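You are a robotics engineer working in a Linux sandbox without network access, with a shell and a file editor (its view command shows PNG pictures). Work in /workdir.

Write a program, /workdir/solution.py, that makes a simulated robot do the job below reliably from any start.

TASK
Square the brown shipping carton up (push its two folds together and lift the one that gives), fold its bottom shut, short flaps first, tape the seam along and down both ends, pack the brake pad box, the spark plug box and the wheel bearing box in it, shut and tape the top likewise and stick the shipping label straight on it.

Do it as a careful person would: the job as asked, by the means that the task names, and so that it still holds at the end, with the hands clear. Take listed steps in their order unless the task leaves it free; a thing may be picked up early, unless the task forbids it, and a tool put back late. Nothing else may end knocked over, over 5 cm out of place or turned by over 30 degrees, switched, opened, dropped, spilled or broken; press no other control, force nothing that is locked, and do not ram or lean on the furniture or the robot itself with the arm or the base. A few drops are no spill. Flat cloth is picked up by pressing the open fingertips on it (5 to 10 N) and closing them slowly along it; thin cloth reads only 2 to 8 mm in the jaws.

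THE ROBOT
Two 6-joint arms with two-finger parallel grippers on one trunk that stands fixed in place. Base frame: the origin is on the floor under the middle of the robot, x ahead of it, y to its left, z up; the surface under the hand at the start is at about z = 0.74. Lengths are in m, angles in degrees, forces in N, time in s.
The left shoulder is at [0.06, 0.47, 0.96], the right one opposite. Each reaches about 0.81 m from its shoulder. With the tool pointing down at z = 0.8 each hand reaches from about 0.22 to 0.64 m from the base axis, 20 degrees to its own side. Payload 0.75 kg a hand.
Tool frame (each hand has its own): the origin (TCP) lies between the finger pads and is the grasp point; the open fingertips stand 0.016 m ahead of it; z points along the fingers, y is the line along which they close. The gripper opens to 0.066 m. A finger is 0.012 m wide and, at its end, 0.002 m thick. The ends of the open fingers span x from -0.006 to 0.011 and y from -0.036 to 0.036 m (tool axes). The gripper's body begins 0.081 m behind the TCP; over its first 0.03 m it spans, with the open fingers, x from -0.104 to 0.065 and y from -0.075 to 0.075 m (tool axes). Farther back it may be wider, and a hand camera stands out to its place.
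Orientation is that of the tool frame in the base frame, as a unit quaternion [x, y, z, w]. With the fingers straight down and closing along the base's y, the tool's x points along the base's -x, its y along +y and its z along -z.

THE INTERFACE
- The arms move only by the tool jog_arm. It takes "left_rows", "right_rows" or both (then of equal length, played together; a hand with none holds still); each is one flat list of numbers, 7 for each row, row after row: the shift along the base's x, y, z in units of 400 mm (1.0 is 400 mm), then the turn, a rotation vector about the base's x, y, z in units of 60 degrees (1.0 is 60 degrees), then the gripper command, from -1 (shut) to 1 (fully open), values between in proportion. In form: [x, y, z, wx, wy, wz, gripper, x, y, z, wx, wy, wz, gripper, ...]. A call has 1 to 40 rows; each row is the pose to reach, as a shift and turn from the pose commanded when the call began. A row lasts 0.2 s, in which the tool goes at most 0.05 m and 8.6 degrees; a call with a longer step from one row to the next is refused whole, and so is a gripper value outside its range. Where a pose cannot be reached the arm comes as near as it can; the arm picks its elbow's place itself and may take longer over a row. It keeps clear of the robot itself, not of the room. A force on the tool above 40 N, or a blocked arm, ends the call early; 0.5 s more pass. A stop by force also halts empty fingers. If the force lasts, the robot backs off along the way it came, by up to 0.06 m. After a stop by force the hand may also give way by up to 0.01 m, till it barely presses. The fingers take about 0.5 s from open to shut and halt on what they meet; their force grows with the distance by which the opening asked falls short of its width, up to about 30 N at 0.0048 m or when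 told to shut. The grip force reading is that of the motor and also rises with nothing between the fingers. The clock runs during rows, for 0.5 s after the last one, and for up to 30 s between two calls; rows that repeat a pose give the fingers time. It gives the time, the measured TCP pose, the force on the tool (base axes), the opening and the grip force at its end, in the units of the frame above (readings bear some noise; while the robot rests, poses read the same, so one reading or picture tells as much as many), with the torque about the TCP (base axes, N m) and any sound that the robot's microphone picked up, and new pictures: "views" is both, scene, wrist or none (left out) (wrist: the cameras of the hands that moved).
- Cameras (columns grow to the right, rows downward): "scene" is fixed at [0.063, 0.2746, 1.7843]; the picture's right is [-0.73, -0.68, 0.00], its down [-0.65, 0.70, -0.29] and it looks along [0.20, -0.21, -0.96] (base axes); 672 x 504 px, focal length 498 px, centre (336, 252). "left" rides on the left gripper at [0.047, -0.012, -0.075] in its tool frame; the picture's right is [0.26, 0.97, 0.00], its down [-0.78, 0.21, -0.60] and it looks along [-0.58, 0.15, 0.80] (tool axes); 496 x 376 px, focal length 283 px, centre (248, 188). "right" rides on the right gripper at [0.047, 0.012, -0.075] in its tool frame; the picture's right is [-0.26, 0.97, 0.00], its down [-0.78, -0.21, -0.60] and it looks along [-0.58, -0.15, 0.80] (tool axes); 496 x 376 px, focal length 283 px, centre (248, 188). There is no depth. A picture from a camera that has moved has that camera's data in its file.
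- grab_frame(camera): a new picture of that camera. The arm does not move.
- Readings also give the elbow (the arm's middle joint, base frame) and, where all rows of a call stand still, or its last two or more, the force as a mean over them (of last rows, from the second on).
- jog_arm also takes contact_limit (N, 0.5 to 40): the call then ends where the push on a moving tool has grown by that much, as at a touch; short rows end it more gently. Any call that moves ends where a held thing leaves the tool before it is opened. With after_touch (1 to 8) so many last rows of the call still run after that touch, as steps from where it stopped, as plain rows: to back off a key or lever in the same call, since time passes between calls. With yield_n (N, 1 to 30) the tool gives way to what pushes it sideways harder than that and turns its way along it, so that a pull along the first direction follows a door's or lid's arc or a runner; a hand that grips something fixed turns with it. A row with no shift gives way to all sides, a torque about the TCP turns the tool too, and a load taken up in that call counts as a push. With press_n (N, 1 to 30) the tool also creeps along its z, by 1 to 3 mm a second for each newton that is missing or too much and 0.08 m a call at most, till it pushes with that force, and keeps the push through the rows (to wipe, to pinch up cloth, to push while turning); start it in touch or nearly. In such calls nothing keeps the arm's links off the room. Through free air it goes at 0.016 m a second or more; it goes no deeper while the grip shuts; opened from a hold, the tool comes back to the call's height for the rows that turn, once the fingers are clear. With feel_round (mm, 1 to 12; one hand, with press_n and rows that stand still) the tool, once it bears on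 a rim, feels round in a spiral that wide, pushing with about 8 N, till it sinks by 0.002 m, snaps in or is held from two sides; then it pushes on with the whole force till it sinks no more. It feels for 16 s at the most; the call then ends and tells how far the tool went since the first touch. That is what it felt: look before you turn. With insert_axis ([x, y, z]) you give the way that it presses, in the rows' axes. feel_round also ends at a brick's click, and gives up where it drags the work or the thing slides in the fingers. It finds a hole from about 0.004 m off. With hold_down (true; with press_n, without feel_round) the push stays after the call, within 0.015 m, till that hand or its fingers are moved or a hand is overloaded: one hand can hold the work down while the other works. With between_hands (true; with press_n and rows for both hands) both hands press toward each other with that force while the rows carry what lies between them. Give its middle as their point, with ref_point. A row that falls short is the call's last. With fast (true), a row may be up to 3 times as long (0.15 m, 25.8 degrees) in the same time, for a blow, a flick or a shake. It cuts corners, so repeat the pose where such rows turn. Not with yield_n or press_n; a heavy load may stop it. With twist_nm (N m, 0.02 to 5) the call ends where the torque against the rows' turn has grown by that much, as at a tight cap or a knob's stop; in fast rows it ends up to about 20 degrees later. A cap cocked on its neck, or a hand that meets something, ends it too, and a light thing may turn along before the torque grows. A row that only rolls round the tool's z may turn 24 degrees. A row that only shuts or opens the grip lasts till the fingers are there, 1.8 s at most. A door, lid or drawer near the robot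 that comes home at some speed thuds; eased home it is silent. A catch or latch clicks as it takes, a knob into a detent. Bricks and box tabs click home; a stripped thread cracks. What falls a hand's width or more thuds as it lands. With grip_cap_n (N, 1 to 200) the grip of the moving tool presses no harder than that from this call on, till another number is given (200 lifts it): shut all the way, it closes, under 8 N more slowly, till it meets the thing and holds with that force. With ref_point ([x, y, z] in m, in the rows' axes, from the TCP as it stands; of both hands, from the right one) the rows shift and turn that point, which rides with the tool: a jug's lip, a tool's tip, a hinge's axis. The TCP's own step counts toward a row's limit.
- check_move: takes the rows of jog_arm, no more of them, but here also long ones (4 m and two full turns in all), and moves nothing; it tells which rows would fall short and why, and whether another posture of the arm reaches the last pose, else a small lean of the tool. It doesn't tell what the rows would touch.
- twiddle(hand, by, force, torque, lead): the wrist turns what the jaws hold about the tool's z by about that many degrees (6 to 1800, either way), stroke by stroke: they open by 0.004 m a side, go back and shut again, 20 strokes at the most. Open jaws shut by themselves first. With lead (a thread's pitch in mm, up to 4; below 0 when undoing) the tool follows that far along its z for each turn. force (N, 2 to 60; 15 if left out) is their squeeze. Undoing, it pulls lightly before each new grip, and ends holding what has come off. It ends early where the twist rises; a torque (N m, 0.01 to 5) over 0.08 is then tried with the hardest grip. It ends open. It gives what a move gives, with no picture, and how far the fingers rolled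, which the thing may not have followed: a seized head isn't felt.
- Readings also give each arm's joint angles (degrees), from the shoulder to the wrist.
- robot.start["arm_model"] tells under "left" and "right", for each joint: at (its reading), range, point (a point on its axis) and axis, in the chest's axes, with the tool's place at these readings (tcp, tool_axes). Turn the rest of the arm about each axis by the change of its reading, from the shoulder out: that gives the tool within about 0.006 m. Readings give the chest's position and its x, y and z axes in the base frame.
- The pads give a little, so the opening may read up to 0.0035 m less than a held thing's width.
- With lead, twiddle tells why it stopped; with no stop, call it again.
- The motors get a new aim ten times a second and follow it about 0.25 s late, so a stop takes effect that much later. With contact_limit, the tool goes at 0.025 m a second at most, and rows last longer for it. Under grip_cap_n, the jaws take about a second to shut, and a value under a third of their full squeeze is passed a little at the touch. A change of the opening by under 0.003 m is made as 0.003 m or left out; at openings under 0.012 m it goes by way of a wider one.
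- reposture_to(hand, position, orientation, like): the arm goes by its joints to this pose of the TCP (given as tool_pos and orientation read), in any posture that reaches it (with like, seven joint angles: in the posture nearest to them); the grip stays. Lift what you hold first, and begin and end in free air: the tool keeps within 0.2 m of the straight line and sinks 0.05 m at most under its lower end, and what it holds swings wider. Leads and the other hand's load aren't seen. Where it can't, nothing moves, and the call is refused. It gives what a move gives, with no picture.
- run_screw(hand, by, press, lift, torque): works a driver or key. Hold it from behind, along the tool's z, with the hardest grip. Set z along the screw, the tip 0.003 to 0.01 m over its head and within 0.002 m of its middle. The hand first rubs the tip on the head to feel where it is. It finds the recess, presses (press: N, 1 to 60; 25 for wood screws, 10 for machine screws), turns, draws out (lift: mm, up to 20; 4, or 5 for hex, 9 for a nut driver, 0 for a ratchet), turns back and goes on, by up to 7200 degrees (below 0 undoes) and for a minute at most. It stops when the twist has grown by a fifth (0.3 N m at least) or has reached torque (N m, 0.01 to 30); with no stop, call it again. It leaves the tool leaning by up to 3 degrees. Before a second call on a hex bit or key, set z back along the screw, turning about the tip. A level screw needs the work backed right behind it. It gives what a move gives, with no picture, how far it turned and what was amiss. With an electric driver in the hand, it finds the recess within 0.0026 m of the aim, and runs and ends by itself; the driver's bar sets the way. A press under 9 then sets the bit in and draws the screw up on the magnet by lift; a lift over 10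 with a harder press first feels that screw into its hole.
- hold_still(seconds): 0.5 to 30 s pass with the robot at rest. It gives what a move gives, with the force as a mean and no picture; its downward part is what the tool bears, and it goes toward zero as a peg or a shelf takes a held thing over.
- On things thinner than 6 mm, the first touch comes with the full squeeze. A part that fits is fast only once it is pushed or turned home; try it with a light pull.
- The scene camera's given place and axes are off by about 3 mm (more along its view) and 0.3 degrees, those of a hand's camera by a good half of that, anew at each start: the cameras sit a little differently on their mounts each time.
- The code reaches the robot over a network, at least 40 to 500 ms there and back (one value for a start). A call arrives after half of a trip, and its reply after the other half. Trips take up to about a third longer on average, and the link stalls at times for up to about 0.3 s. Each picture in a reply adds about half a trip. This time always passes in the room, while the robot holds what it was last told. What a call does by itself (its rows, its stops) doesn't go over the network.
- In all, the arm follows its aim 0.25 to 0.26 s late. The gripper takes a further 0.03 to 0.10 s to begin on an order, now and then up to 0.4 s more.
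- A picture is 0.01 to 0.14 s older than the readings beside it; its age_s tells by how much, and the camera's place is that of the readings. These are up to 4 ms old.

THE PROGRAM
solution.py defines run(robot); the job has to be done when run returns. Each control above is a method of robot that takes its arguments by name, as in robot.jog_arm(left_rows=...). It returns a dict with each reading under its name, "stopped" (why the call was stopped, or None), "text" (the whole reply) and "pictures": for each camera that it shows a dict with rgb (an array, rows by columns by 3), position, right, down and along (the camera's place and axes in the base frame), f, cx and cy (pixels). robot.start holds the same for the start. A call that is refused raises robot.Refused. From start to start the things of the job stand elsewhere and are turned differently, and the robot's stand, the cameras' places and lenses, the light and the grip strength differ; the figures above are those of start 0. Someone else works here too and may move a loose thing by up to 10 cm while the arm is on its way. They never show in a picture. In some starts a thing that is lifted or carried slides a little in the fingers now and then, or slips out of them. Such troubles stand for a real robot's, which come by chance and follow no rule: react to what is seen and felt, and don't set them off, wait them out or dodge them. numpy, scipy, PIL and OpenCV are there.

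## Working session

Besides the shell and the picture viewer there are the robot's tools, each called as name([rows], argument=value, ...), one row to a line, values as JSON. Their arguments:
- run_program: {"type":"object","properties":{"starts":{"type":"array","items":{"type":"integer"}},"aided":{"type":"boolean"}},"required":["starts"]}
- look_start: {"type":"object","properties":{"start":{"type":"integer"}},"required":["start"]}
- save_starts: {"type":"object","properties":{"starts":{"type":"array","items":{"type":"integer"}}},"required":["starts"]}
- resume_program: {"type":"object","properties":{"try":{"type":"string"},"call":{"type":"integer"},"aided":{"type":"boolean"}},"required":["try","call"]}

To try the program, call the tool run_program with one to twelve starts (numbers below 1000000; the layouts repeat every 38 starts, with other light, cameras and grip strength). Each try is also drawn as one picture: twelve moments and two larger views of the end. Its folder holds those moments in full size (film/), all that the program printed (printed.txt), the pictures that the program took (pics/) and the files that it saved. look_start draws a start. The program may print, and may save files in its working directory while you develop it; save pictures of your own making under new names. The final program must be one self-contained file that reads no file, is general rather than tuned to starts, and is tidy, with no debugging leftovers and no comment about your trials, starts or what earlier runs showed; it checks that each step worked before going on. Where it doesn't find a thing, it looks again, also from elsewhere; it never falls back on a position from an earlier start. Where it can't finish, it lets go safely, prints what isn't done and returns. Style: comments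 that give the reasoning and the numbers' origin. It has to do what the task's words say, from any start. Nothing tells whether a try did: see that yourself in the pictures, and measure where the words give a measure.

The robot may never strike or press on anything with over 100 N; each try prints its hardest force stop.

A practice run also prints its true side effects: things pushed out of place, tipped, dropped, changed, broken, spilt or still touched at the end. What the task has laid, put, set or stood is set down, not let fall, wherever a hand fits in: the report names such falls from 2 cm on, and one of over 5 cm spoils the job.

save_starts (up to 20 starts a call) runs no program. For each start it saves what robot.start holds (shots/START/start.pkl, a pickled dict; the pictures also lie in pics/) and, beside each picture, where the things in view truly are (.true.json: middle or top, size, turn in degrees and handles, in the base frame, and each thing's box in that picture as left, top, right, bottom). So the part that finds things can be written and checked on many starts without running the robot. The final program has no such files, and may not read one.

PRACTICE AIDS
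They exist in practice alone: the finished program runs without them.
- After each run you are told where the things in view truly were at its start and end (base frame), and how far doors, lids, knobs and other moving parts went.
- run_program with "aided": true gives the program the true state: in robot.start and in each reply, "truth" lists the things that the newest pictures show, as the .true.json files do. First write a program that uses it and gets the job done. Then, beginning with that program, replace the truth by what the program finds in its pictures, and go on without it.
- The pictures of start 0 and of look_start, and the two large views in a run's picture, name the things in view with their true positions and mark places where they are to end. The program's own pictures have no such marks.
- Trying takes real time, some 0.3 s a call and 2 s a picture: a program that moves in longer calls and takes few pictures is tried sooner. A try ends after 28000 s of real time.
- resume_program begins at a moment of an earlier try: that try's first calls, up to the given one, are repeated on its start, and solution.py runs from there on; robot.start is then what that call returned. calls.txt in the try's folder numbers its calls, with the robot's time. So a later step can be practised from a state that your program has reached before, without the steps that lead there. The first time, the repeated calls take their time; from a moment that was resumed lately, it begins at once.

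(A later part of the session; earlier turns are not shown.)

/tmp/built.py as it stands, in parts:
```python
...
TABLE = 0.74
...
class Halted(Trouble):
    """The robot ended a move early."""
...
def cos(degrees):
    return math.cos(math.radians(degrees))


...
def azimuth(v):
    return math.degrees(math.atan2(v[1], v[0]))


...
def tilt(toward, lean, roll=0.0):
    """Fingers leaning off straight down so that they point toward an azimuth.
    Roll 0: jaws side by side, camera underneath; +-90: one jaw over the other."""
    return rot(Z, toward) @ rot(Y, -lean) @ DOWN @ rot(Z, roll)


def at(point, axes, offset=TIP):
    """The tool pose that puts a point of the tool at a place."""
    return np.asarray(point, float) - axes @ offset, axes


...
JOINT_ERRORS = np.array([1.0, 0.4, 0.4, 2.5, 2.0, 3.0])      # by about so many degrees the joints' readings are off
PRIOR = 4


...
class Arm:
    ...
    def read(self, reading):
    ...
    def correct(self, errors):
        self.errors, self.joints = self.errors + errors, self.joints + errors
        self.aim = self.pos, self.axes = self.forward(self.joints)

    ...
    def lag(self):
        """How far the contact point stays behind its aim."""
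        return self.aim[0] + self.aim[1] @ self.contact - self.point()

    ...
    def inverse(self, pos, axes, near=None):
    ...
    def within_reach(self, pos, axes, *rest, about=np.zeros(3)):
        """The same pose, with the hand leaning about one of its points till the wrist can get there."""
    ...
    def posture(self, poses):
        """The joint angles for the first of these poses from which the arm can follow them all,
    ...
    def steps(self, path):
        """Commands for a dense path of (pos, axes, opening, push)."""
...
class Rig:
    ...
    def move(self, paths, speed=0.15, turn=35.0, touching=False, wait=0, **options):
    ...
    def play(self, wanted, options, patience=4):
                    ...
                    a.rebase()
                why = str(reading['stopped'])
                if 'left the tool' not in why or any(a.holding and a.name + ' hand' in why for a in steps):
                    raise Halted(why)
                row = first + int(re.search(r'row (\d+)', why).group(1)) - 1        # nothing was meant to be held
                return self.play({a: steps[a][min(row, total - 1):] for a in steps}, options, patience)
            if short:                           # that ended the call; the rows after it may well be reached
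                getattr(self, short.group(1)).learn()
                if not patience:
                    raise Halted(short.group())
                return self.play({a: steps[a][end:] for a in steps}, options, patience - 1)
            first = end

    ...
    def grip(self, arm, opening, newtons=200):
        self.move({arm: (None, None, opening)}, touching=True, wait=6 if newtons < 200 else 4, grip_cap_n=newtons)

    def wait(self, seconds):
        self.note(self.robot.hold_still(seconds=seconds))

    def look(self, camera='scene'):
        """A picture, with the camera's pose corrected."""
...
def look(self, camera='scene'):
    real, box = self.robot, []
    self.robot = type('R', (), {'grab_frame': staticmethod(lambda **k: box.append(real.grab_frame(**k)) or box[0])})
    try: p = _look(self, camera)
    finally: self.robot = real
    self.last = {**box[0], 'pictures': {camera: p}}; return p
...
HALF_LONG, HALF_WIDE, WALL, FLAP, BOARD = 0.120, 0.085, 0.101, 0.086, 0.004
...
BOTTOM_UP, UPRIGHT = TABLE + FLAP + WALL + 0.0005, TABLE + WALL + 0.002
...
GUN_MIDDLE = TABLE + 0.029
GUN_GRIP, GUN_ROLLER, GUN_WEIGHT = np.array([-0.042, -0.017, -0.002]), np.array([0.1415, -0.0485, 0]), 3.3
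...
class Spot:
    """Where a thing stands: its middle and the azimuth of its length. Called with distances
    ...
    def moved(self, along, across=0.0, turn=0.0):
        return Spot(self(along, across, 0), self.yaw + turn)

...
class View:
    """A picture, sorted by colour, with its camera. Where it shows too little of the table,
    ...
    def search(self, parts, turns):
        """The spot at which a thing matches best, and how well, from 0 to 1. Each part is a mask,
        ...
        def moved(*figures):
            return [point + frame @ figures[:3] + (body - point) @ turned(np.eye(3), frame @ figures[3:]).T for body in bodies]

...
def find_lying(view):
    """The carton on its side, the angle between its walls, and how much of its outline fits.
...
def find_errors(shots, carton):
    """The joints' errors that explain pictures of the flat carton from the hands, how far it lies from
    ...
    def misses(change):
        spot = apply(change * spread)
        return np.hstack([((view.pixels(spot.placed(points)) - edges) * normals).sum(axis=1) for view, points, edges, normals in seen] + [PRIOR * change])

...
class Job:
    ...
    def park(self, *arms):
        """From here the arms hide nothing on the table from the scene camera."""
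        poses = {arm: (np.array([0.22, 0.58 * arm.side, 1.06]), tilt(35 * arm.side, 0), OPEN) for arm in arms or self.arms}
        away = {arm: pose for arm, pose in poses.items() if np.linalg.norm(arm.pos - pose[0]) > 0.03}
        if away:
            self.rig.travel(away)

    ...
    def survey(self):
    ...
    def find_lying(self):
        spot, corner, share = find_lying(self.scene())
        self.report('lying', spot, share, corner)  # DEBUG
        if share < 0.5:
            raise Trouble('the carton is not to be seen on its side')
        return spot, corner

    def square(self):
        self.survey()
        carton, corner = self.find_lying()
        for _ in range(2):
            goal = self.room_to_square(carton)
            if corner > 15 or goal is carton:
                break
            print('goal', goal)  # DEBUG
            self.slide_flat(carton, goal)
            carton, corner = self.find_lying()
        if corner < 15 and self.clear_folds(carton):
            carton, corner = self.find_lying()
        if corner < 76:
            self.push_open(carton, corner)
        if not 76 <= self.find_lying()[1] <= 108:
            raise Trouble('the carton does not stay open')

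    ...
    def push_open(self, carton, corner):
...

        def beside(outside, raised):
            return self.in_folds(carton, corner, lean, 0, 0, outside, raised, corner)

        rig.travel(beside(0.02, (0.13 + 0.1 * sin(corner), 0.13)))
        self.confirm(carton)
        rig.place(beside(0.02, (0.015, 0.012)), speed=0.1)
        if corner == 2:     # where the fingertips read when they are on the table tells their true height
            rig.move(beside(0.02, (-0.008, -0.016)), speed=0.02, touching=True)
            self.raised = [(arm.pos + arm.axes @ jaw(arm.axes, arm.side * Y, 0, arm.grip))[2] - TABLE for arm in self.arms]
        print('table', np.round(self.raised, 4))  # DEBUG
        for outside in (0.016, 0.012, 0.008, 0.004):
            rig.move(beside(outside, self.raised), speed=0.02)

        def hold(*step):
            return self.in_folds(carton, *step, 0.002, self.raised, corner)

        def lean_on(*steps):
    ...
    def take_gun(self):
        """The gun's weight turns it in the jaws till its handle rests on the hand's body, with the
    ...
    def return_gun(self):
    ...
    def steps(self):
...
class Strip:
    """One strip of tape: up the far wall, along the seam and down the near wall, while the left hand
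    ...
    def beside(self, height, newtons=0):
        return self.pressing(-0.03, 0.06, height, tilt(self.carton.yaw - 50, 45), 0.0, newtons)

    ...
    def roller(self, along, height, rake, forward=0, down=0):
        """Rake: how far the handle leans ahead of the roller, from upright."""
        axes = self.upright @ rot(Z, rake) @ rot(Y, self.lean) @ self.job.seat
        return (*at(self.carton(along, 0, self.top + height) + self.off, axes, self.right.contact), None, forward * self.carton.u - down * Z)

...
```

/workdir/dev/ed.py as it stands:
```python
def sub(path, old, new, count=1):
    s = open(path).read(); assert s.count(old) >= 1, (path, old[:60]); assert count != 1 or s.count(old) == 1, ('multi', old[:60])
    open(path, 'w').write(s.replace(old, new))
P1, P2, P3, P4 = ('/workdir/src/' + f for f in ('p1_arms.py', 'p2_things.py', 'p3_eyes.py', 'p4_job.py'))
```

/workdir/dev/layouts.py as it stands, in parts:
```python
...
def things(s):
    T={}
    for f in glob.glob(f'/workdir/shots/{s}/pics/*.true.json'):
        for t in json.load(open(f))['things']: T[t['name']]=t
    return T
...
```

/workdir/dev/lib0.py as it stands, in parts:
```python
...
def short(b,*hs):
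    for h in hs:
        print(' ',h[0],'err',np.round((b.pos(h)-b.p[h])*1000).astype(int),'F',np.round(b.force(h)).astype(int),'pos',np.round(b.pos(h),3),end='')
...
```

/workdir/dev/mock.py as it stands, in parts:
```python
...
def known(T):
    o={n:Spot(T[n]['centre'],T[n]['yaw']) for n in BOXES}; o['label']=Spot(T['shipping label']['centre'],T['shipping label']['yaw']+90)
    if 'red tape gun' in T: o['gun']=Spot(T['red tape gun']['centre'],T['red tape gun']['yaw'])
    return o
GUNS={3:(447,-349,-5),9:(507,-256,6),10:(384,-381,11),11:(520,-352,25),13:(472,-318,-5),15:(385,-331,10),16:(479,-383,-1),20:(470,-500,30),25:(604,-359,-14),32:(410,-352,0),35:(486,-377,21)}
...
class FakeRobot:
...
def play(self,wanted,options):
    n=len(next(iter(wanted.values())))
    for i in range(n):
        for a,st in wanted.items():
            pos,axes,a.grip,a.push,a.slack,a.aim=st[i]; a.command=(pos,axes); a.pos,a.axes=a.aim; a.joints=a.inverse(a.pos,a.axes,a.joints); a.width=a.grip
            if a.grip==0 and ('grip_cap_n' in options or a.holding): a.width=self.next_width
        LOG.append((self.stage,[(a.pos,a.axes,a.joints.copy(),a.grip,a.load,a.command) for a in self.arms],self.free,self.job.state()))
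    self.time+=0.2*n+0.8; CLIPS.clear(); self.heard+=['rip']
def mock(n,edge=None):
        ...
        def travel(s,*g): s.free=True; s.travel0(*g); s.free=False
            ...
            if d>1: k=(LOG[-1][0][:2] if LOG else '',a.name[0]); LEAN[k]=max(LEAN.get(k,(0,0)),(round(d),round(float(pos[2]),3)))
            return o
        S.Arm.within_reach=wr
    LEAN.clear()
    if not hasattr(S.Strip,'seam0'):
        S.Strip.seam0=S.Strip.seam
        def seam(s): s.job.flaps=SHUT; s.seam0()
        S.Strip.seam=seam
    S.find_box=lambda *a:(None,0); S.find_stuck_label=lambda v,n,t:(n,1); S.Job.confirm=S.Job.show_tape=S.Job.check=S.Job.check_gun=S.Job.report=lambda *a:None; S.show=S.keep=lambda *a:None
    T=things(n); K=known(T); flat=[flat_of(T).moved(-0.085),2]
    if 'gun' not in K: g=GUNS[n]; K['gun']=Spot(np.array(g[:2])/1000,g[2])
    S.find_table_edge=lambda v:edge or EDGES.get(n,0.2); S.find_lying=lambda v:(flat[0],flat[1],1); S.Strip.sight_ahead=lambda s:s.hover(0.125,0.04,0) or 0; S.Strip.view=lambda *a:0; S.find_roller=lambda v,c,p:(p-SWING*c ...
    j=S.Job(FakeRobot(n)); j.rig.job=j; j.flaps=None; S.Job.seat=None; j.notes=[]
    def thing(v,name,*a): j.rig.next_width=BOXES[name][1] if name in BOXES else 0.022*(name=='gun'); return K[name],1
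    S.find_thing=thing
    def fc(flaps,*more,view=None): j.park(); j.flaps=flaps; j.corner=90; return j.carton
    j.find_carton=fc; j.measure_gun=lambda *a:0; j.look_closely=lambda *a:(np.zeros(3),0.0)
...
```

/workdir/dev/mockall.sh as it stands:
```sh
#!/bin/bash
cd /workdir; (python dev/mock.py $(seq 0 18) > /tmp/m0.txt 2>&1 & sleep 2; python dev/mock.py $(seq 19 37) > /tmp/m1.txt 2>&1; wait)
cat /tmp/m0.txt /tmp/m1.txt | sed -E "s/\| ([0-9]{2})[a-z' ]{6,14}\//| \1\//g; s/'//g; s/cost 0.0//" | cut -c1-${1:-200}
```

```bash
cd /workdir; grep -h "out of reach" runs/101_start*/printed.txt | cut -c1-260 | head -30; cat dev/s.py
```

```text
REMARK 135.8 ["left hand out of reach, approached as far as the arm can: row 24 (row 24: the arm can't take that pose from this posture; short by 0.013 m and 4.0 degrees)"]
REMARK 169.6 ["left hand out of reach, approached as far as the arm can: row 23 (row 23: the arm can't take that pose from this posture; short by 0.009 m and 2.0 degrees)"]
REMARK 382.6 ['right hand out of reach, approached as far as the arm can: row 3 (row 3: joint 6 at its end (1 is at the shoulder); short by 0.004 m and 2.0 degrees)']
REMARK 832.4 ["left hand out of reach, approached as far as the arm can: row 19 (row 19: the arm can't take that pose from this posture; short by 0.008 m and 3.0 degrees)"]
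REMARK 881.1 ["right hand out of reach, approached as far as the arm can: row 11 (row 11: the arm can't take that pose from this posture; short by 0.013 m and 2.0 degrees)"]
REMARK 1403.7 ['right hand out of reach, approached as far as the arm can: row 16 (row 16: joint 4 at its end (1 is at the shoulder); short by 0.009 m and 4.0 degrees)']
REMARK 1404.9 ['right hand out of reach, approached as far as the arm can: row 1 (row 1: joint 4 at its end (1 is at the shoulder); short by 0.01 m and 1.0 degrees)']
REMARK 1406.1 ['right hand out of reach, approached as far as the arm can: row 1 (row 1: joint 4 at its end (1 is at the shoulder); short by 0.008 m and 2.0 degrees)']
REMARK 1407.4 ['right hand out of reach, approached as far as the arm can: row 1 (row 1: joint 4 at its end (1 is at the shoulder); short by 0.012 m and 2.0 degrees)']
REMARK 1408.6 ['right hand out of reach, approached as far as the arm can: row 1 (row 1: joint 4 at its end (1 is at the shoulder); short by 0.025 m and 4.0 degrees)']
REMARK 1410.0 ['right hand out of reach, approached as far as the arm can: row 2 (row 2: joint 4 at its end (1 is at the shoulder); short by 0.034 m and 6.0 degrees)']
Trying to let go: right hand out of reach, approached as far as the arm can: row 2 (row 2: joint 4 at its end (1 is at the shoulder); short by 0.034 m and 6.0 degrees).
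REMARK 1411.9 ["right hand out of reach, approached as far as the arm can: row 4 (row 4: the arm can't take that pose from this posture; short by 0.021 m and 1.0 degrees)"]
REMARK 1414.4 ['right hand out of reach, approached as far as the arm can: row 7 (row 7: joint 4 at its end (1 is at the shoulder); short by 0.007 m and 3.0 degrees)']
REMARK 1415.7 ['right hand out of reach, approached as far as the arm can: row 2 (row 2: joint 4 at its end (1 is at the shoulder); short by 0.008 m and 2.0 degrees)']
REMARK 1416.9 ['right hand out of reach, approached as far as the arm can: row 1 (row 1: joint 4 at its end (1 is at the shoulder); short by 0.012 m and 2.0 degrees)']
REMARK 1418.1 ['right hand out of reach, approached as far as the arm can: row 1 (row 1: joint 4 at its end (1 is at the shoulder); short by 0.01 m and 2.0 degrees)']
REMARK 1419.3 ['right hand out of reach, approached as far as the arm can: row 1 (row 1: joint 4 at its end (1 is at the shoulder); short by 0.011 m and 2.0 degrees)']
REMARK 1420.5 ['right hand out of reach, approached as far as the arm can: row 1 (row 1: joint 4 at its end (1 is at the shoulder); short by 0.022 m and 4.0 degrees)']
REMARK 1421.8 ['right hand out of reach, approached as far as the arm can: row 2 (row 2: joint 4 at its end (1 is at the shoulder); short by 0.035 m and 5.0 degrees)']
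Trying to let go: right hand out of reach, approached as far as the arm can: row 2 (row 2: joint 4 at its end (1 is at the shoulder); short by 0.035 m and 5.0 degrees).
REMARK 1489.7 ["right hand out of reach, approached as far as the arm can: row 1 (row 1: the arm can't take that pose from this posture; short by 0.03 m and 3.0 degrees)"]
REMARK 1490.9 ["right hand out of reach, approached as far as the arm can: row 1 (row 1: the arm can't take that pose from this posture; short by 0.026 m and 1.0 degrees)"]
REMARK 1492.0 ["right hand out of reach, approached as far as the arm can: row 1 (row 1: the arm can't take that pose from this posture; short by 0.025 m and 1.0 degrees)"]
REMARK 1610.7 ["right hand out of reach, approached as far as the arm can: row 1 (row 1: the arm can't take that pose from this posture; short by 0.008 m and 4.0 degrees)"]
REMARK 1611.9 ["right hand out of reach, approached as far as the arm can: row 1 (row 1: the arm can't take that pose from this posture; short by 0.017 m and 8.0 degrees)"]
REMARK 1613.0 ["right hand out of reach, approached as far as the arm can: row 1 (row 1: the arm can't take that pose from this posture; short by 0.012 m and 6.0 degrees)"]
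REMARK 1865.8 ["right hand out of reach, approached as far as the arm can: row 2 (row 2: the arm can't take that pose from this posture; short by 0.008 m and 5.0 degrees)"]
REMARK 143.5 ["left hand out of reach, approached as far as the arm can: row 22 (row 22: the arm can't take that pose from this posture; short by 0.01 m and 3.0 degrees)"]
REMARK 522.6 ['right hand out of reach, approached as far as the arm can: row 6 (row 6: joint 6 at its end (1 is at the shoulder); short by 0.007 m and 6.0 degrees)']
#!/usr/bin/env python3
"""s.py RUN [starts...] : one compact block a start"""
import sys, glob, re
run = sys.argv[1]; starts = sys.argv[2:] or sorted((d.split('start')[1] for d in glob.glob(f'/workdir/runs/{run}_start*')), key=int)
AB = {'square': 'SQ', 'stand': 'UP', 'turn it': 'TURN', "bottom's short": 'bS', "bottom's long": 'bL', 'tape the bottom': 'bT', 'turn the carton': 'FLIP', 'set it': 'SET', 'brake': 'P1', 'spark': 'P2', 'wheel': 'P3', "top's short": 'tS', "top's long": 'tL', 'tape the top': 'tT', 'stick': 'LAB'}
for st in starts:
    out = f'## {st}:'; last = ''
    for l in open(f'/workdir/runs/{run}_start{st}/printed.txt'):
        l = l.rstrip()
        if l.startswith('====='):
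            k = next((v for a, v in AB.items() if a in l), '?'); out += ('\n ' if k in ('bT', 'FLIP', 'tS', 'tT', 'LAB') else ' ') + k
        elif l.startswith('Trying'): out += ' [!' + l.split(': ', 1)[1][:60] + ']'
        elif l.startswith(('Not done', 'All done', 'The label')): out += '\n ' + l[:40]
        elif l.startswith('REMARK'): out += ' R(' + re.sub(r'[^a-z0-9 ]', '', l.split('[', 1)[1])[:18] + ')' if 'R(' not in out[-24:] else '+'
        elif l.startswith(('CHEAT', 'REPOSTURE', 'slide box', 'BLOCKED')): out += ' ' + l[:9]
        elif l.startswith('arc') and abs(int(l.split()[1])) > 4: out += ' ' + l
        elif l.startswith('inside') and float(l.split()[-1]) > 0.02: out += ' in' + l.split()[-1]
        elif l.startswith('goal'): out += ' slide'
        elif l.startswith('bared') and int(l.split()[1]) > 8: out += ' ' + l
        elif l.startswith('laid'): out += ' laid%.0f' % (1000 * float(l.split()[1]))
        elif l.startswith('label '): out += ' ' + re.sub(r'\.?\s+', ' ', l)
        elif l.startswith('roller'): out += ' rol' + re.sub(r'\.?\s+', ' ', l[6:]).replace('.]', ']')
        elif l.startswith('SEE') and float(re.search(r'\) (\S+)', l).group(1)) < 0.6: out += ' see:' + l.split()[1] + re.search(r'\) 0?(\S+)', l).group(1)
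        elif l.startswith('-- ') and 'TRUE' in l:
            w = l[3:].split(' |')[0]; t = re.search(r'TRUE (\S+) (\S+) (\S+)', l).groups(); h = re.search(r' w(\S+) (\w*)', l)
            heard = h.group(2) if h.group(2) != 'o' else ''; n = w.split()
            if w in ('sight', 'back'): out += f' {w}({t[0]} {t[1]} {t[2]})'
            elif len(n) == 5 and n[2] == '9':
                if n[0] in ('100', '0', '-85') or 's' in heard: out += f' v{t[1]}' + heard
                elif heard: out += heard
            elif len(n) == 4 and n[2] == '0': out += f' far{n[3]}({t[1]},{t[2]}){heard}'
            elif len(n) == 4 and n[0] == '-136': out += f' n{n[3]}({t[1]},{t[2]},{float(h.group(1)):.1f}){heard}' if n[2] == '63' else f' k{n[2]}{heard}'
            elif 's' in heard: out += ' SNAP'
        elif l.startswith('-- '): last = l.split()[1]
        elif l.startswith('  t ') and last in ('22', '68', '92', 'off', 'back'): out += ' ' + l.split()[3]; last = ''
        elif l.startswith('  t ') and last in ('short', 'long'): out += '(' + ' '.join(v for v in re.findall(r": (\d+)", l) if int(v) > 30) + ')'; last = ''
        elif l.startswith(('Traceback', '  File')) or 'Error' in l: out += '\n' + l[:150]
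    print(out)
```

```bash
cd /workdir; python - <<'E'
exec(open('/workdir/dev/ed.py').read())
sub(P1, "PRIOR = 4\n", "")
sub(P3, "+ [PRIOR * change])", "+ [4 * change])")
sub(P4, """        carton, corner = self.find_lying()
        for _ in range(2):
            goal = self""", """        carton, corner = self.find_lying()
        for _ in range(2):
            if corner < 15 and not self.left.errors.any():
                carton, corner = self.calibrate(carton, corner)
        for _ in range(2):
            goal = self""")
sub(P4, """    def square(self):
""", '''    def calibrate(self, carton, corner):
        """The joints' readings are off by a few degrees, which puts a fingertip up to 2 cm from where it
        reads. Pictures of the flat carton with the wrist bent in different ways tell these errors, provided
        that the carton has stayed put meanwhile. Gives the carton as it is seen afterwards."""
        rig, middle, shots = self.rig, carton(HALF_WIDE * cos(corner), 0, TABLE), []
        for arm in self.arms:
            for toward, lean, roll in ((-60, 40, -90), (0, 60, 150), (60, 60, 150), (0, 40, -60)):
                axes = tilt(azimuth(middle - arm.shoulder) + arm.side * toward, lean, arm.side * roll)
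                rig.travel({arm: at(middle, axes, np.array([-0.105, 0.03 * arm.side, 0.26]))})       # it shows between the fingertips
                rig.wait(0.5)
                shots.append((arm, arm.joints, View(rig.look(arm.name))))
            self.park()
        errors, shift, share = find_errors(shots, Spot(middle, carton.yaw).moved(-HALF_WIDE))
        after, corner = self.find_lying()
        print('errors', np.round(errors.ravel(), 1), np.round(1000 * shift[:2]), round(share, 2))  # DEBUG
        if share < 0.45 or np.linalg.norm(after(HALF_WIDE * cos(corner), 0, TABLE) - middle) > 0.005:
            return after, corner
        for arm, error in zip(self.arms, errors):
            arm.correct(error)
        rig.scene_error = shift
        self.survey()
        return self.find_lying()

    def square(self):
''')
sub(P4, """            rig.move(beside(0.02, (-0.008, -0.016)), speed=0.02, touching=True)
""", """            rig.move(beside(0.02, (0.006, 0.006)), speed=0.02)
            for height in np.arange(0.002, -0.02, -0.002):
                rig.move({arm: pose for arm, pose in beside(0.02, (height, height)).items() if arm.lag()[2] > -0.0035}, speed=0.02, touching=True)
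""")
sub(P1, """            short = re.search(r'(left|right) hand out of reach.*?row (\\d+).*', reading['text'])""",
 """            short = re.search(r'(left|right) hand out of reach.*?row (\\d+)(?:.*short by ([\\d.]+) m)?', reading['text'])""")
sub(P1, """                if not patience:
                    raise Halted(short.group())
                return self.play({a: steps[a][end:] for a in steps}, options, patience - 1)""", """                if patience <= 0:
                    raise Halted(short.group())
                return self.play({a: steps[a][end:] for a in steps}, options, patience - min(float(short.group(3) or 1) / 0.03, 1))""")
sub('/workdir/dev/mock.py', "S.find_box=lambda", "S.find_errors=lambda *a:(np.full((2,6),1e-6),np.zeros(3),1); S.find_box=lambda")
sub('/workdir/dev/s.py', "        elif l.startswith('goal')", "        elif l.startswith(('errors', 'table')): out += ' ' + re.sub(r'\\.?\\s+', ' ', l.split(']', 1)[1] if l[0] == 'e' else l)\n        elif l.startswith('goal')")
E
cat > /tmp/g.py <<'E'
import sys; sys.path.insert(0,'/workdir/dev')
from mock import *
j=Job(FakeRobot(0)); R=j.right
for n in range(38):
    K=known(things(n))
    g=K.get('gun') or Spot(np.array(GUNS[n][:2])/1000,GUNS[n][2]); grip=g(*GUN_GRIP[:2],GUN_MIDDLE)
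    o=[]
    for lean,p in ((33,grip),(44,np.maximum(grip,[0.362,-1,0]))):
        for h in (0.06,0): o.append(np.round(R.posture([R.within_reach(p+h*Z,tilt(g.yaw,lean,180))])[0][3:]).astype(int))
    print(n,np.round(grip[:2]*1000),round(g.yaw),*o)
E
python /tmp/g.py
```

```text
0 [ 356. -285.] 22 [ 83  -8 109] [ 27 -17 166] [ 29 -22 164] [-162   36   -4]
1 [ 344. -405.] 10 [ 25  -6 159] [-174   24   -2] [-174   25   -3] [-176   44    0]
2 [ 395. -334.] 10 [-88   9 -78] [ 36 -16 160] [ 37 -23 159] [-156   35   -5]
3 [ 404. -362.] -5 [-78  17 -76] [ 61 -19 147] [ 62 -27 148] [-136   35  -11]
4 [ 394. -455.] 10 [ -68   -6 -122] [161  19   9] [ -22  -24 -169] [166  40   2]
5 [ 378. -461.] 19 [ -86  -14 -116] [ -40  -22 -164] [ -48  -28 -158] [148  41   2]
6 [ 395. -280.] 12 [-74  13 -86] [ 57 -15 144] [ 54 -23 149] [ 36 -32 168]
7 [ 444. -405.] 10 [ 14   1 166] [  -2  -11 -179] [  -1  -18 -179] [  -1  -31 -180]
8 [ 444. -355.] 10 [ -63    6 -110] [ 28 -11 160] [ 24 -18 164] [-166   29   -5]
9 [ 467. -277.] 6 [ -53   17 -106] [-89  13 -70] [ 70 -20 131] [ 49 -25 155]
10 [ 346. -406.] 11 [ 15  -6 167] [  4 -24 179] [  3 -25 179] [   2  -44 -180]
11 [ 489. -385.] 25 [ 54  12 111] [ -73  -10 -123] [ -53  -17 -143] [ -34  -25 -163]
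12 [ 444. -305.] 10 [ -61   11 -104] [ 59 -11 136] [ 47 -19 148] [ 30 -28 167]
13 [ 429. -331.] -5 [-68  20 -84] [ 78 -18 132] [ 73 -27 139] [ 54 -32 161]
14 [ 394. -355.] 10 [ 83  -7 108] [ 26 -16 166] [ 28 -22 165] [-163   37   -3]
15 [ 347. -355.] 10 [ 73 -10 123] [-153   22  -10] [ 31 -25 165] [-160   41   -1]
16 [ 437. -399.] -1 [-77   9 -89] [ 40 -14 154] [ 38 -21 157] [-156   32   -7]
17 [ 430. -301.] 4 [-66  16 -91] [ 73 -15 131] [ 64 -23 141] [ 45 -30 162]
18 [ 344. -355.] 10 [ 73 -10 123] [-153   23   -9] [ 31 -25 165] [-160   41   -1]
19 [ 544. -341.] 22 [ 22  14 151] [ 52   6 120] [ -52   -9 -135] [ -26  -16 -162]
20 [ 442. -536.] 30 [61 30 75] [81 26 52] [86 36 47] [ -79  -37 -152]
21 [ 344. -355.] 10 [ 73 -10 123] [-153   23   -9] [ 31 -25 165] [-160   41   -1]
22 [ 444. -305.] 10 [ -61   11 -104] [ 59 -11 136] [ 47 -19 148] [ 30 -28 167]
23 [ 448. -342.] 31 [ 65  10 101] [ -53  -12 -142] [ -44  -19 -151] [ -28  -29 -169]
24 [ 368. -476.] 16 [ -84  -14 -118] [ -38  -23 -166] [ -47  -28 -159] [149  43   1]
25 [ 559. -365.] -14 [ -43   25 -112] [-59  20 -95] [-83  24 -71] [ 77 -24 130]
26 [ 394. -305.] 10 [-79  12 -82] [ 50 -16 151] [ 49 -23 152] [-147   34   -9]
27 [ 394. -405.] 10 [ 17  -3 164] [  3 -18 179] [  3 -23 178] [  2 -39 180]
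28 [ 421. -355.] 0 [-76  13 -84] [ 56 -16 146] [ 53 -23 149] [ 36 -33 169]
29 [ 479. -345.] 9 [ -42    8 -130] [ 51  -7 138] [ 32 -14 157] [-161   24   -9]
30 [ 442. -366.] 13 [ -43    2 -134] [  9 -10 173] [  8 -17 175] [  5 -30 178]
31 [ 464. -316.] 1 [ -59   16 -100] [ 83 -14 120] [ 67 -21 136] [ 47 -27 158]
32 [ 368. -369.] 0 [ 89 -14 114] [ 43 -21 162] [ 50 -28 157] [-147   40   -4]
33 [ 444. -255.] 10 [ -56   16 -103] [ 85 -14 116] [ 68 -20 134] [ 47 -26 157]
34 [ 501. -392.] 31 [ 55  18 103] [88 15 69] [ -73  -21 -131] [ -52  -26 -153]
35 [ 453. -408.] 21 [70  9 97] [ -46  -12 -148] [ -41  -20 -154] [154  30   9]
36 [ 424. -309.] 12 [-69   9 -97] [ 46 -12 149] [ 40 -19 155] [-155   30   -9]
37 [ 444. -305.] 10 [ -61   11 -104] [ 59 -11 136] [ 47 -19 148] [ 30 -28 167]
```

```bash
cd /workdir; LAST=1 dev/mockall.sh 160
```

```text
0 | 199 | [slide, 14] | r:3@1.04 | 00/653 L near -0.006 brake@542
1 | 194 | [slide, 02] |  | 00/626 L near -0.006 brake@519
2 | 214 | [slide, box whe[-25.   0.], 06] | 00r:10@0.88 | 00/706 L near -0.001 label@595 | 00/706 R near -0.000 wheel@511
3 | 198 | [slide, 20] |  | 00/644 L near 0.000 spark@532
4 | 195 | [slide, 02] |  | 00/631 L near 0.001 spark@524
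5 | 194 | [slide, 04] |  | 00/624 L near -0.005 brake@519 | 00/624 R near 0.004 gun@515
6 | 197 | [slide, 06] | 00r:8@0.88 | 00/641 L near -0.006 brake@529
7 | 193 | [slide, 00] |  | 00/619 L near -0.006 brake@511
8 | 194 | [slide, 00] |  | 00/628 L near -0.006 brake@520
9 | 198 | [slide, 03] | 00r:4@0.88 | 00/646 L near -0.006 brake@534
10 | 196 | [slide, 01] |  | 00/634 L near -0.001 label@526
11 | 193 | [slide, 00] | 00r:8@0.88 | 00/623 L near -0.001 label@512
12 | 197 | [slide, 01] |  | 00/639 L near 0.000 spark@526
13 | 199 | [slide, 13] | 00r:19@0.88 | 00/651 L near -0.001 label@538
14 | 195 | [slide, 00] |  | 00/629 L near -0.001 label@519
15 | 213 | [slide, box bra[-50.   0.], 09] | r:4@1.04 | 00/700 L near -0.000 brake@510 | 00/700 R near 0.004 gun@590
16 | 196 | [slide, 02] |  | 00/636 L near 0.000 spark@527
17 | 219 | [slide, slide, 05] | 
18 | 194 | [slide, 05] |  | 00/628 L near -0.001 label@519
19 | 194 | [slide, 13] |  | 00/624 L near -0.002 spark@515 | 00/624 R near 0.003 wheel@516
20 | 173 | [02] |  | 00/544 L near -0.006 brake@435
21 | 194 | [slide, 02] |  | 00/628 L near -0.001 label@518
22 | 196 | [slide, 00] | 00r:3@0.88 | 00/635 L near -0.006 brake@525
23 | 197 | [slide, 03] | 00r:11@0.88 | 00/641 L near -0.001 label@530
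24 | 199 | [slide, 02] | 00l:4@0.89
25 | 194 | [slide, 00] |  | 00/625 L near 0.000 spark@518
26 | 195 | [slide, 00] | 
27 | 193 | [slide, 00] |  | 00/622 L near -0.001 label@514
28 | 193 | [slide, 00] | 
29 | 194 | [slide, 00] |  | 00/625 L near -0.006 brake@516
30 | 193 | [slide, 00] |  | 00/622 L near -0.006 brake@513
31 | 215 | [slide, slide, 05] |  | 00/708 L near -0.006 brake@600 | 00/708 R near 0.005 gun@600
32 | 194 | [slide, 00] |  | 00/626 L near -0.001 label@517 | 00/626 R near 0.004 wheel@517
33 | 198 | [slide, 11] | 00r:13@0.88 | 00/646 L near 0.000 spark@534
34 | 172 | [00] |  | 00/539 L near 0.002 spark@453
35 | 208 | [box bra[50.  0.], box whe[-25.  -0.], 17] |  | 00/678 L near -0.000 brake@423 | 00/678 R near -0.000 wheel@496
36 | 210 | [slide, box bra[-22.  13.], 06] | 00r:4@0.88 | 00/685 L near -0.001 label@574 | 00/685 R near 0.005 gun@579
37 | 196 | [slide, 00] | 00r:3@0.88 | 00/634 L near -0.006 brake@524
```

```bash
cd /workdir; grep -n -A3 -B8 "REMARK 1403.7" runs/101_start1/printed.txt | cut -c1-230; grep -n -A3 "REMARK 1421.8" runs/101_start1/printed.txt | cut -c1-200; ls runs/101_start1; awk '$0 ~ /14[0-2][0-9]\./' runs/101_start1/calls.txt | cut -c1-200 | head -8
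```

```text
261-seam [ 4. 11. -0.] [ 7.4 -1.3 -0.2] [0.17 0.49] 2.4
262-close [  1.  33. -37.] [0.  4.8 0. ] 0.7
263--- sight | rol 124 99 56 | F 3 5 0 | TRUE 122 53 46 psi 6 hv 44 t93 box 5 -7 w21.8  o 0 0 0
264-seam [ 4. 11. -0.] [ 7.4 -1.3 -0.2] [0.17 0.49] 2.4
265-close [ -9.  31. -62.] [ 0.  13.1  0. ] 0.66
266-Trying to tape the top: the gun does not sit in the hand as it should.
267--- trouble   l lag [0 0 0] F [-2 -4 -3] at [0.222 0.58  1.047] q [ 35 -31 118   0  93  -1]  r lag [0 0 0] F [ 7 10  0] at [0.523 0.055 0.947] q [ 54  36  36 -12  64 -20]
268-  t 1388.0 ang 87.9 None yaw None tilt None {'back bot': 90, 'back top': 53, 'front bot': 90, 'front top': 54, 'left bot': 90, 'left top': 93, 'right top': 94} [('brake', [0.35, -0.028, 0.762], 158.0, 0), ('shipp', [0.443, 0.3
269:REMARK 1403.7 ['right hand out of reach, approached as far as the arm can: row 16 (row 16: joint 4 at its end (1 is at the shoulder); short by 0.009 m and 4.0 degrees)']
270-REMARK 1404.9 ['right hand out of reach, approached as far as the arm can: row 1 (row 1: joint 4 at its end (1 is at the shoulder); short by 0.01 m and 1.0 degrees)']
271-REMARK 1406.1 ['right hand out of reach, approached as far as the arm can: row 1 (row 1: joint 4 at its end (1 is at the shoulder); short by 0.008 m and 2.0 degrees)']
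272-REMARK 1407.4 ['right hand out of reach, approached as far as the arm can: row 1 (row 1: joint 4 at its end (1 is at the shoulder); short by 0.012 m and 2.0 degrees)']
284:REMARK 1421.8 ['right hand out of reach, approached as far as the arm can: row 2 (row 2: joint 4 at its end (1 is at the shoulder); short by 0.035 m and 5.0 degrees)']
285-Trying to let go: right hand out of reach, approached as far as the arm can: row 2 (row 2: joint 4 at its end (1 is at the shoulder); short by 0.035 m and 5.0 degrees).
286-CLIP 4 r [-10   5 188] [ 11   5 167]
287-SEE carton (0.3676,0.0110,-20.8) 1.00  corner 91.6 true None {}
calls.txt
data.pkl
film
film.png
fit01.jpg
fit02.jpg
fit03.jpg
fit04.jpg
fit05.jpg
fit06.jpg
fit07.jpg
fit08.jpg
fit09.jpg
fit10.jpg
fit11.jpg
fit12.jpg
fit13.jpg
fit14.jpg
fit15.jpg
fit16.jpg
fit17.jpg
fit18.jpg
fit19.jpg
fit20.jpg
fit21.jpg
fit22.jpg
fit23.jpg
fit24.jpg
fit25.jpg
fit26.jpg
fit27.jpg
fit28.jpg
fit29.jpg
fit30.jpg
fit31.jpg
fit32.jpg
fit33.jpg
fit34.jpg
fit35.jpg
fit36.jpg
fit37.jpg
fit38.jpg
fit39.jpg
fit40.jpg
fit41.jpg
fit42.jpg
fit43.jpg
fit44.jpg
fit45.jpg
fit46.jpg
fit47.jpg
fit48.jpg
fit49.jpg
fit50.jpg
fit51.jpg
fit52.jpg
fit53.jpg
fit54.jpg
fit55.jpg
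fit56.jpg
fit57.jpg
fit58.jpg
fit59.jpg
fit60.jpg
fit61.jpg
fit62.jpg
fit63.jpg
fit64.jpg
fit65.jpg
fit66.jpg
fit67.jpg
fit68.jpg
fit69.jpg
fit70.jpg
fit71.jpg
fit72.jpg
fit73.jpg
fit74.jpg
fit75.jpg
pics
printed.txt
solution.py
truths.pkl
586 1403.7 s jog_arm
587 1404.9 s jog_arm
588 1406.1 s jog_arm
589 1407.4 s jog_arm
590 1408.6 s jog_arm
591 1410.0 s jog_arm
592 1411.9 s jog_arm
593 1414.4 s jog_arm
```

```bash
cd /workdir; cat > /tmp/g2.py <<'E'
import sys; sys.path.insert(0,'/workdir/dev')
from mock import *
n=int(sys.argv[1]); j=mock(n); j.rig.stage='a'; j.survey(); j.carton=j.work; j.hinge=UPRIGHT
j.take_gun(); 
def pr(k,step=3):
    for l in LOG[k::step]: print(np.round(l[1][1][0]*1000).astype(int),np.round(l[1][1][2]).astype(int),np.round(j.right.inverse(*l[1][1][5],l[1][1][2])[3:]))
s=Strip(j,j.carton); j.rig.travel({j.right:[s.roller(0.125,0.1,20)]}); k=len(LOG); j.gun_home=j.gun_home.moved(0,0,float(sys.argv[2])); j.return_gun(); pr(k)
E
python /tmp/g2.py 1 3
```

```text
[ 435  -35 1129] [ 49  12  74   1  44 -32] [  1.  43. -33.]
[ 429  -63 1126] [ 48   6  84   1  38 -43] [  1.  38. -44.]
[ 424  -91 1123] [ 46   1  92   1  33 -54] [  1.  33. -55.]
[ 418 -118 1120] [ 44  -4 100   1  28 -65] [  0.  27. -66.]
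[ 413 -146 1117] [ 43  -9 108   0  23 -76] [ -0.  22. -77.]
[ 407 -174 1113] [ 40 -14 115   0  18 -87] [ -0.  17. -88.]
[ 402 -202 1110] [ 38 -18 122   0  12 -98] [ -1.  12. -99.]
[ 397 -229 1107] [  36  -23  128   -1    7 -109] [  -1.    6. -110.]
[ 391 -257 1104] [  33  -27  134   -1    2 -120] [  -1.    1. -121.]
[ 386 -285 1101] [  30  -31  139   -1   -3 -131] [  -1.   -4. -132.]
[ 380 -313 1098] [  26  -35  145   -2   -9 -142] [  -2.   -9. -143.]
[ 375 -340 1094] [  22  -38  150   -2  -14 -153] [  -2.  -14. -154.]
[ 369 -368 1091] [  18  -40  154   -2  -19 -164] [  -2.  -20. -165.]
[ 371 -394 1088] [  12  -40  157   -6  -24 -171] [  -6.  -25. -171.]
[ 383 -401 1037] [  10  -33  158  -10  -26 -171] [ -10.  -26. -171.]
[ 390 -400  926] [  10  -14  158  -10  -26 -171] [ -10.  -26. -171.]
[ 371 -403  852] [   9   -1  159  -10  -26 -171] [ -10.  -26. -171.]
[ 362 -405  797] [   9   13  158   -9  -36 -171] [  -9.  -36. -171.]
[ 362 -405  786] [   9   17  158   -9  -39 -171] [  -8.  -39. -172.]
[ 362 -405  775] [   9   21  158   -8  -42 -171] [  -8.  -43. -172.]
[ 362 -405  764] [   9   25  157   -8  -46 -171] [  -7.  -46. -172.]
[ 362 -405  764] [   9   25  157   -8  -46 -171] [  -8.  -46. -172.]
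[ 362 -405  780] [   9   19  158   -8  -41 -171] [  -8.  -41. -171.]
[ 362 -405  827] [   9    3  158  -10  -26 -171] [ -10.  -26. -171.]
[ 382 -402  898] [   9  -10  159  -10  -26 -171] [ -10.  -26. -171.]
[ 389 -401  967] [   9  -21  158  -10  -26 -171] [ -10.  -26. -171.]
```

```bash
cd /workdir; grep -h -A1 -- "^-- 90 " runs/101_start*/printed.txt | grep -v "^--$" | sed -E 's/q \[[^]]*\]//g; s/ +/ /g' | cut -c1-230; grep -h -A1 -- "^-- deep " runs/101_start{6,8,13}/printed.txt | grep -v "^--$" | sed -E 's/q \[[^]]*\]//g; s/ +/ /g' | cut -c1-200
```

```text
-- 90 l lag [6 5 1] F [ 0 -2 6] at [0.362 0.013 0.935] r lag [ 1 -2 -1] F [1 0 6] at [ 0.348 -0.019 0.937] 
 t 341.4 ang 87.7 [0.32, -0.075, 0.876] yaw -24.0 tilt 90 {'back bot': 90, 'back top': 2, 'front bot': 90, 'left bot': 95, 'right bot': 92} 
-- 90 l lag [6 5 0] F [0 1 7] at [0.363 0.029 0.852] r lag [ 2 -2 0] F [-3 -4 6] at [ 0.348 -0.002 0.851] 
 t 1255.4 ang 88.0 [0.33, -0.068, 0.792] yaw 159.0 tilt 90 {'back bot': 90, 'back top': 88, 'front bot': 90, 'front top': 88, 'left bot': 90, 'left top': 93, 'right top': 94} 
-- 90 l lag [5 3 1] F [ 1 -1 6] at [0.366 0.021 0.935] r lag [ 5 -5 0] F [-1 -2 9] at [ 0.347 -0.01 0.936] 
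 t 318.0 ang 87.7 [0.318, -0.062, 0.876] yaw -24.0 tilt 90 {'back bot': 90, 'back top': 4, 'front bot': 90, 'left bot': 95, 'right bot': 94} 
-- 90 l lag [9 4 0] F [2 0 6] at [0.356 0.02 0.851] r lag [ 2 -7 -5] F [-2 -3 9] at [ 0.345 -0.009 0.857] 
 t 930.8 ang 87.8 [0.32, -0.075, 0.792] yaw 159.0 tilt 90 {'back bot': 90, 'back top': 90, 'front bot': 90, 'front top': 90, 'left top': 96, 'right bot': 90, 'right top': 94} 
-- 90 l lag [ 1 3 -2] F [ 1 -1 9] at [0.35 0.02 0.938] r lag [ 4 -3 0] F [1 1 6] at [ 0.331 -0.014 0.936] 
 t 257.1 ang 87.7 [0.312, -0.074, 0.876] yaw -19.0 tilt 90 {'back bot': 90, 'back top': 6, 'front bot': 89, 'left bot': 91, 'right bot': 94} 
-- 90 l lag [ 4 4 -5] F [-1 2 11] at [0.35 0.01 0.857] r lag [ 5 -5 -1] F [-1 -3 8] at [ 0.334 -0.022 0.853] 
 t 932.5 ang 90.4 [0.318, -0.089, 0.792] yaw 161.0 tilt 90 {'back bot': 90, 'back top': 90, 'front bot': 90, 'front top': 90, 'left bot': 90, 'left top': 94, 'right bot': 90, 'right top': 93} 
-- 90 l lag [ 3 2 -1] F [1 0 6] at [0.365 0.017 0.937] r lag [ 2 -3 -1] F [2 0 7] at [ 0.346 -0.016 0.937] 
 t 314.7 ang 87.7 [0.32, -0.07, 0.876] yaw -27.0 tilt 90 {'back bot': 83, 'back top': 2, 'front bot': 89, 'left bot': 101, 'right bot': 100} 
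-- 90 l lag [4 2 1] F [-1 2 7] at [0.36 0.02 0.85] r lag [ 3 -5 -2] F [-2 -4 7] at [ 0.342 -0.013 0.854] 
 t 910.0 ang 87.8 [0.322, -0.078, 0.792] yaw 157.0 tilt 90 {'back bot': 90, 'back top': 85, 'front bot': 90, 'front top': 90, 'left top': 95, 'right bot': 90, 'right top': 96} 
-- 90 l lag [5 3 1] F [ 1 -1 7] at [0.354 0.021 0.935] r lag [ 4 -2 1] F [0 0 7] at [ 0.339 -0.014 0.935] 
 t 288.6 ang 88.3 [0.315, -0.077, 0.876] yaw -20.0 tilt 90 {'back bot': 90, 'front bot': 87, 'front top': 2, 'left bot': 91, 'right bot': 94} 
-- 90 l lag [8 6 1] F [1 0 8] at [0.369 0.019 0.935] r lag [ 3 -3 -1] F [0 2 6] at [ 0.352 -0.01 0.937] 
 t 343.2 ang 87.7 [0.317, -0.072, 0.876] yaw -28.0 tilt 90 {'back bot': 90, 'front bot': 83, 'front top': 3, 'left bot': 94, 'right bot': 92} 
-- 90 l lag [7 5 0] F [ 1 -1 6] at [0.366 0.024 0.851] r lag [ 3 -5 -1] F [-2 -2 6] at [ 0.355 -0.007 0.852] 
 t 1310.6 ang 87.9 [0.334, -0.079, 0.792] yaw 161.0 tilt 90 {'back bot': 90, 'back top': 89, 'front bot': 90, 'front top': 90, 'left top': 94, 'right bot': 90, 'right top': 93} 
-- 90 l lag [ 5 4 -22] F [-13 20 26] at [0.337 0.007 0.958] r lag [ -7 -1 -26] F [ -6 -16 27] at [ 0.33 -0.027 0.962] 
 t 268.0 ang 87.8 [0.313, -0.067, 0.876] yaw -22.0 tilt 90 {'back bot': 67, 'back top': 8, 'front bot': 57, 'front top': -6, 'left bot': 92, 'right bot': 94} 
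-- deep l lag [1 0 0] F [ 0 0 -4] at [0.435 0.295 0.908] r lag [-1 2 2] F [-1 -4 14] at [0.414 0.111 0.875] 
 t 84.2 ang 135.0 [0.41, 0.09, 0.742] yaw -98.0 tilt 0 {} 
-- deep l lag [3 1 1] F [1 4 4] at [0.278 0.049 0.875] r lag [-5 6 5] F [0 8 2] at [ 0.449 -0.039 0.871] 
 t 289.8 ang 87.7 [0.318, -0.075, 0.876] yaw -27.0 tilt 90 {'left bot': 154, 'right bot': 152} 
-- deep l lag [3 2 1] F [2 4 7] at [0.273 0.037 0.79 ] r lag [-4 6 6] F [2 9 0] at [ 0.452 -0.027 0.785] 
 t 1257.0 ang 87.9 [0.334, -0.078, 0.792] yaw 161.0 tilt 90 {'back bot': 90, 'front bot': 90, 'left bot': 90, 'left top': 154, 'right bot': 90, 'right top': 152} 
-- deep l lag [1 0 0] F [ 5 -2 -2] at [0.41 0.206 0.906] r lag [-2 4 -3] F [ -5 -10 14] at [0.413 0.024 0.877] 
 t 79.8 ang 135.0 [0.419, -0.01, 0.742] yaw -91.0 tilt 0 {} 
-- deep l lag [-1 0 -5] F [3 5 6] at [0.256 0.036 0.881] r lag [-3 3 -1] F [-4 4 3] at [ 0.429 -0.032 0.877] 
 t 216.9 ang 86.2 [0.305, -0.083, 0.876] yaw -21.0 tilt 90 {'front bot': -5, 'front top': 6, 'left bot': 151, 'right bot': 153} 
-- deep l lag [0 0 0] F [-1 -2 -4] at [0.444 0.294 0.902] r lag [-4 0 -1] F [ -6 -10 11] at [0.451 0.108 0.884] 
 t 104.0 ang 135.0 [0.446, 0.086, 0.742] yaw -90.0 tilt 0 {} 
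-- deep l lag [3 0 2] F [3 4 4] at [0.268 0.044 0.875] r lag [-4 5 1] F [ 2 10 4] at [ 0.444 -0.032 0.875] 
 t 266.9 ang 87.7 [0.317, -0.073, 0.876] yaw -23.0 tilt 90 {'left bot': 156, 'right bot': 155} 
-- deep l lag [6 0 3] F [0 5 2] at [0.264 0.038 0.788] r lag [-2 3 0] F [0 9 4] at [ 0.442 -0.03 0.792] 
 t 878.8 ang 87.8 [0.32, -0.075, 0.792] yaw 159.0 tilt 90 {'back bot': 90, 'front bot': 90, 'left bot': 90, 'left top': 156, 'right bot': 90, 'right top': 154} 
```

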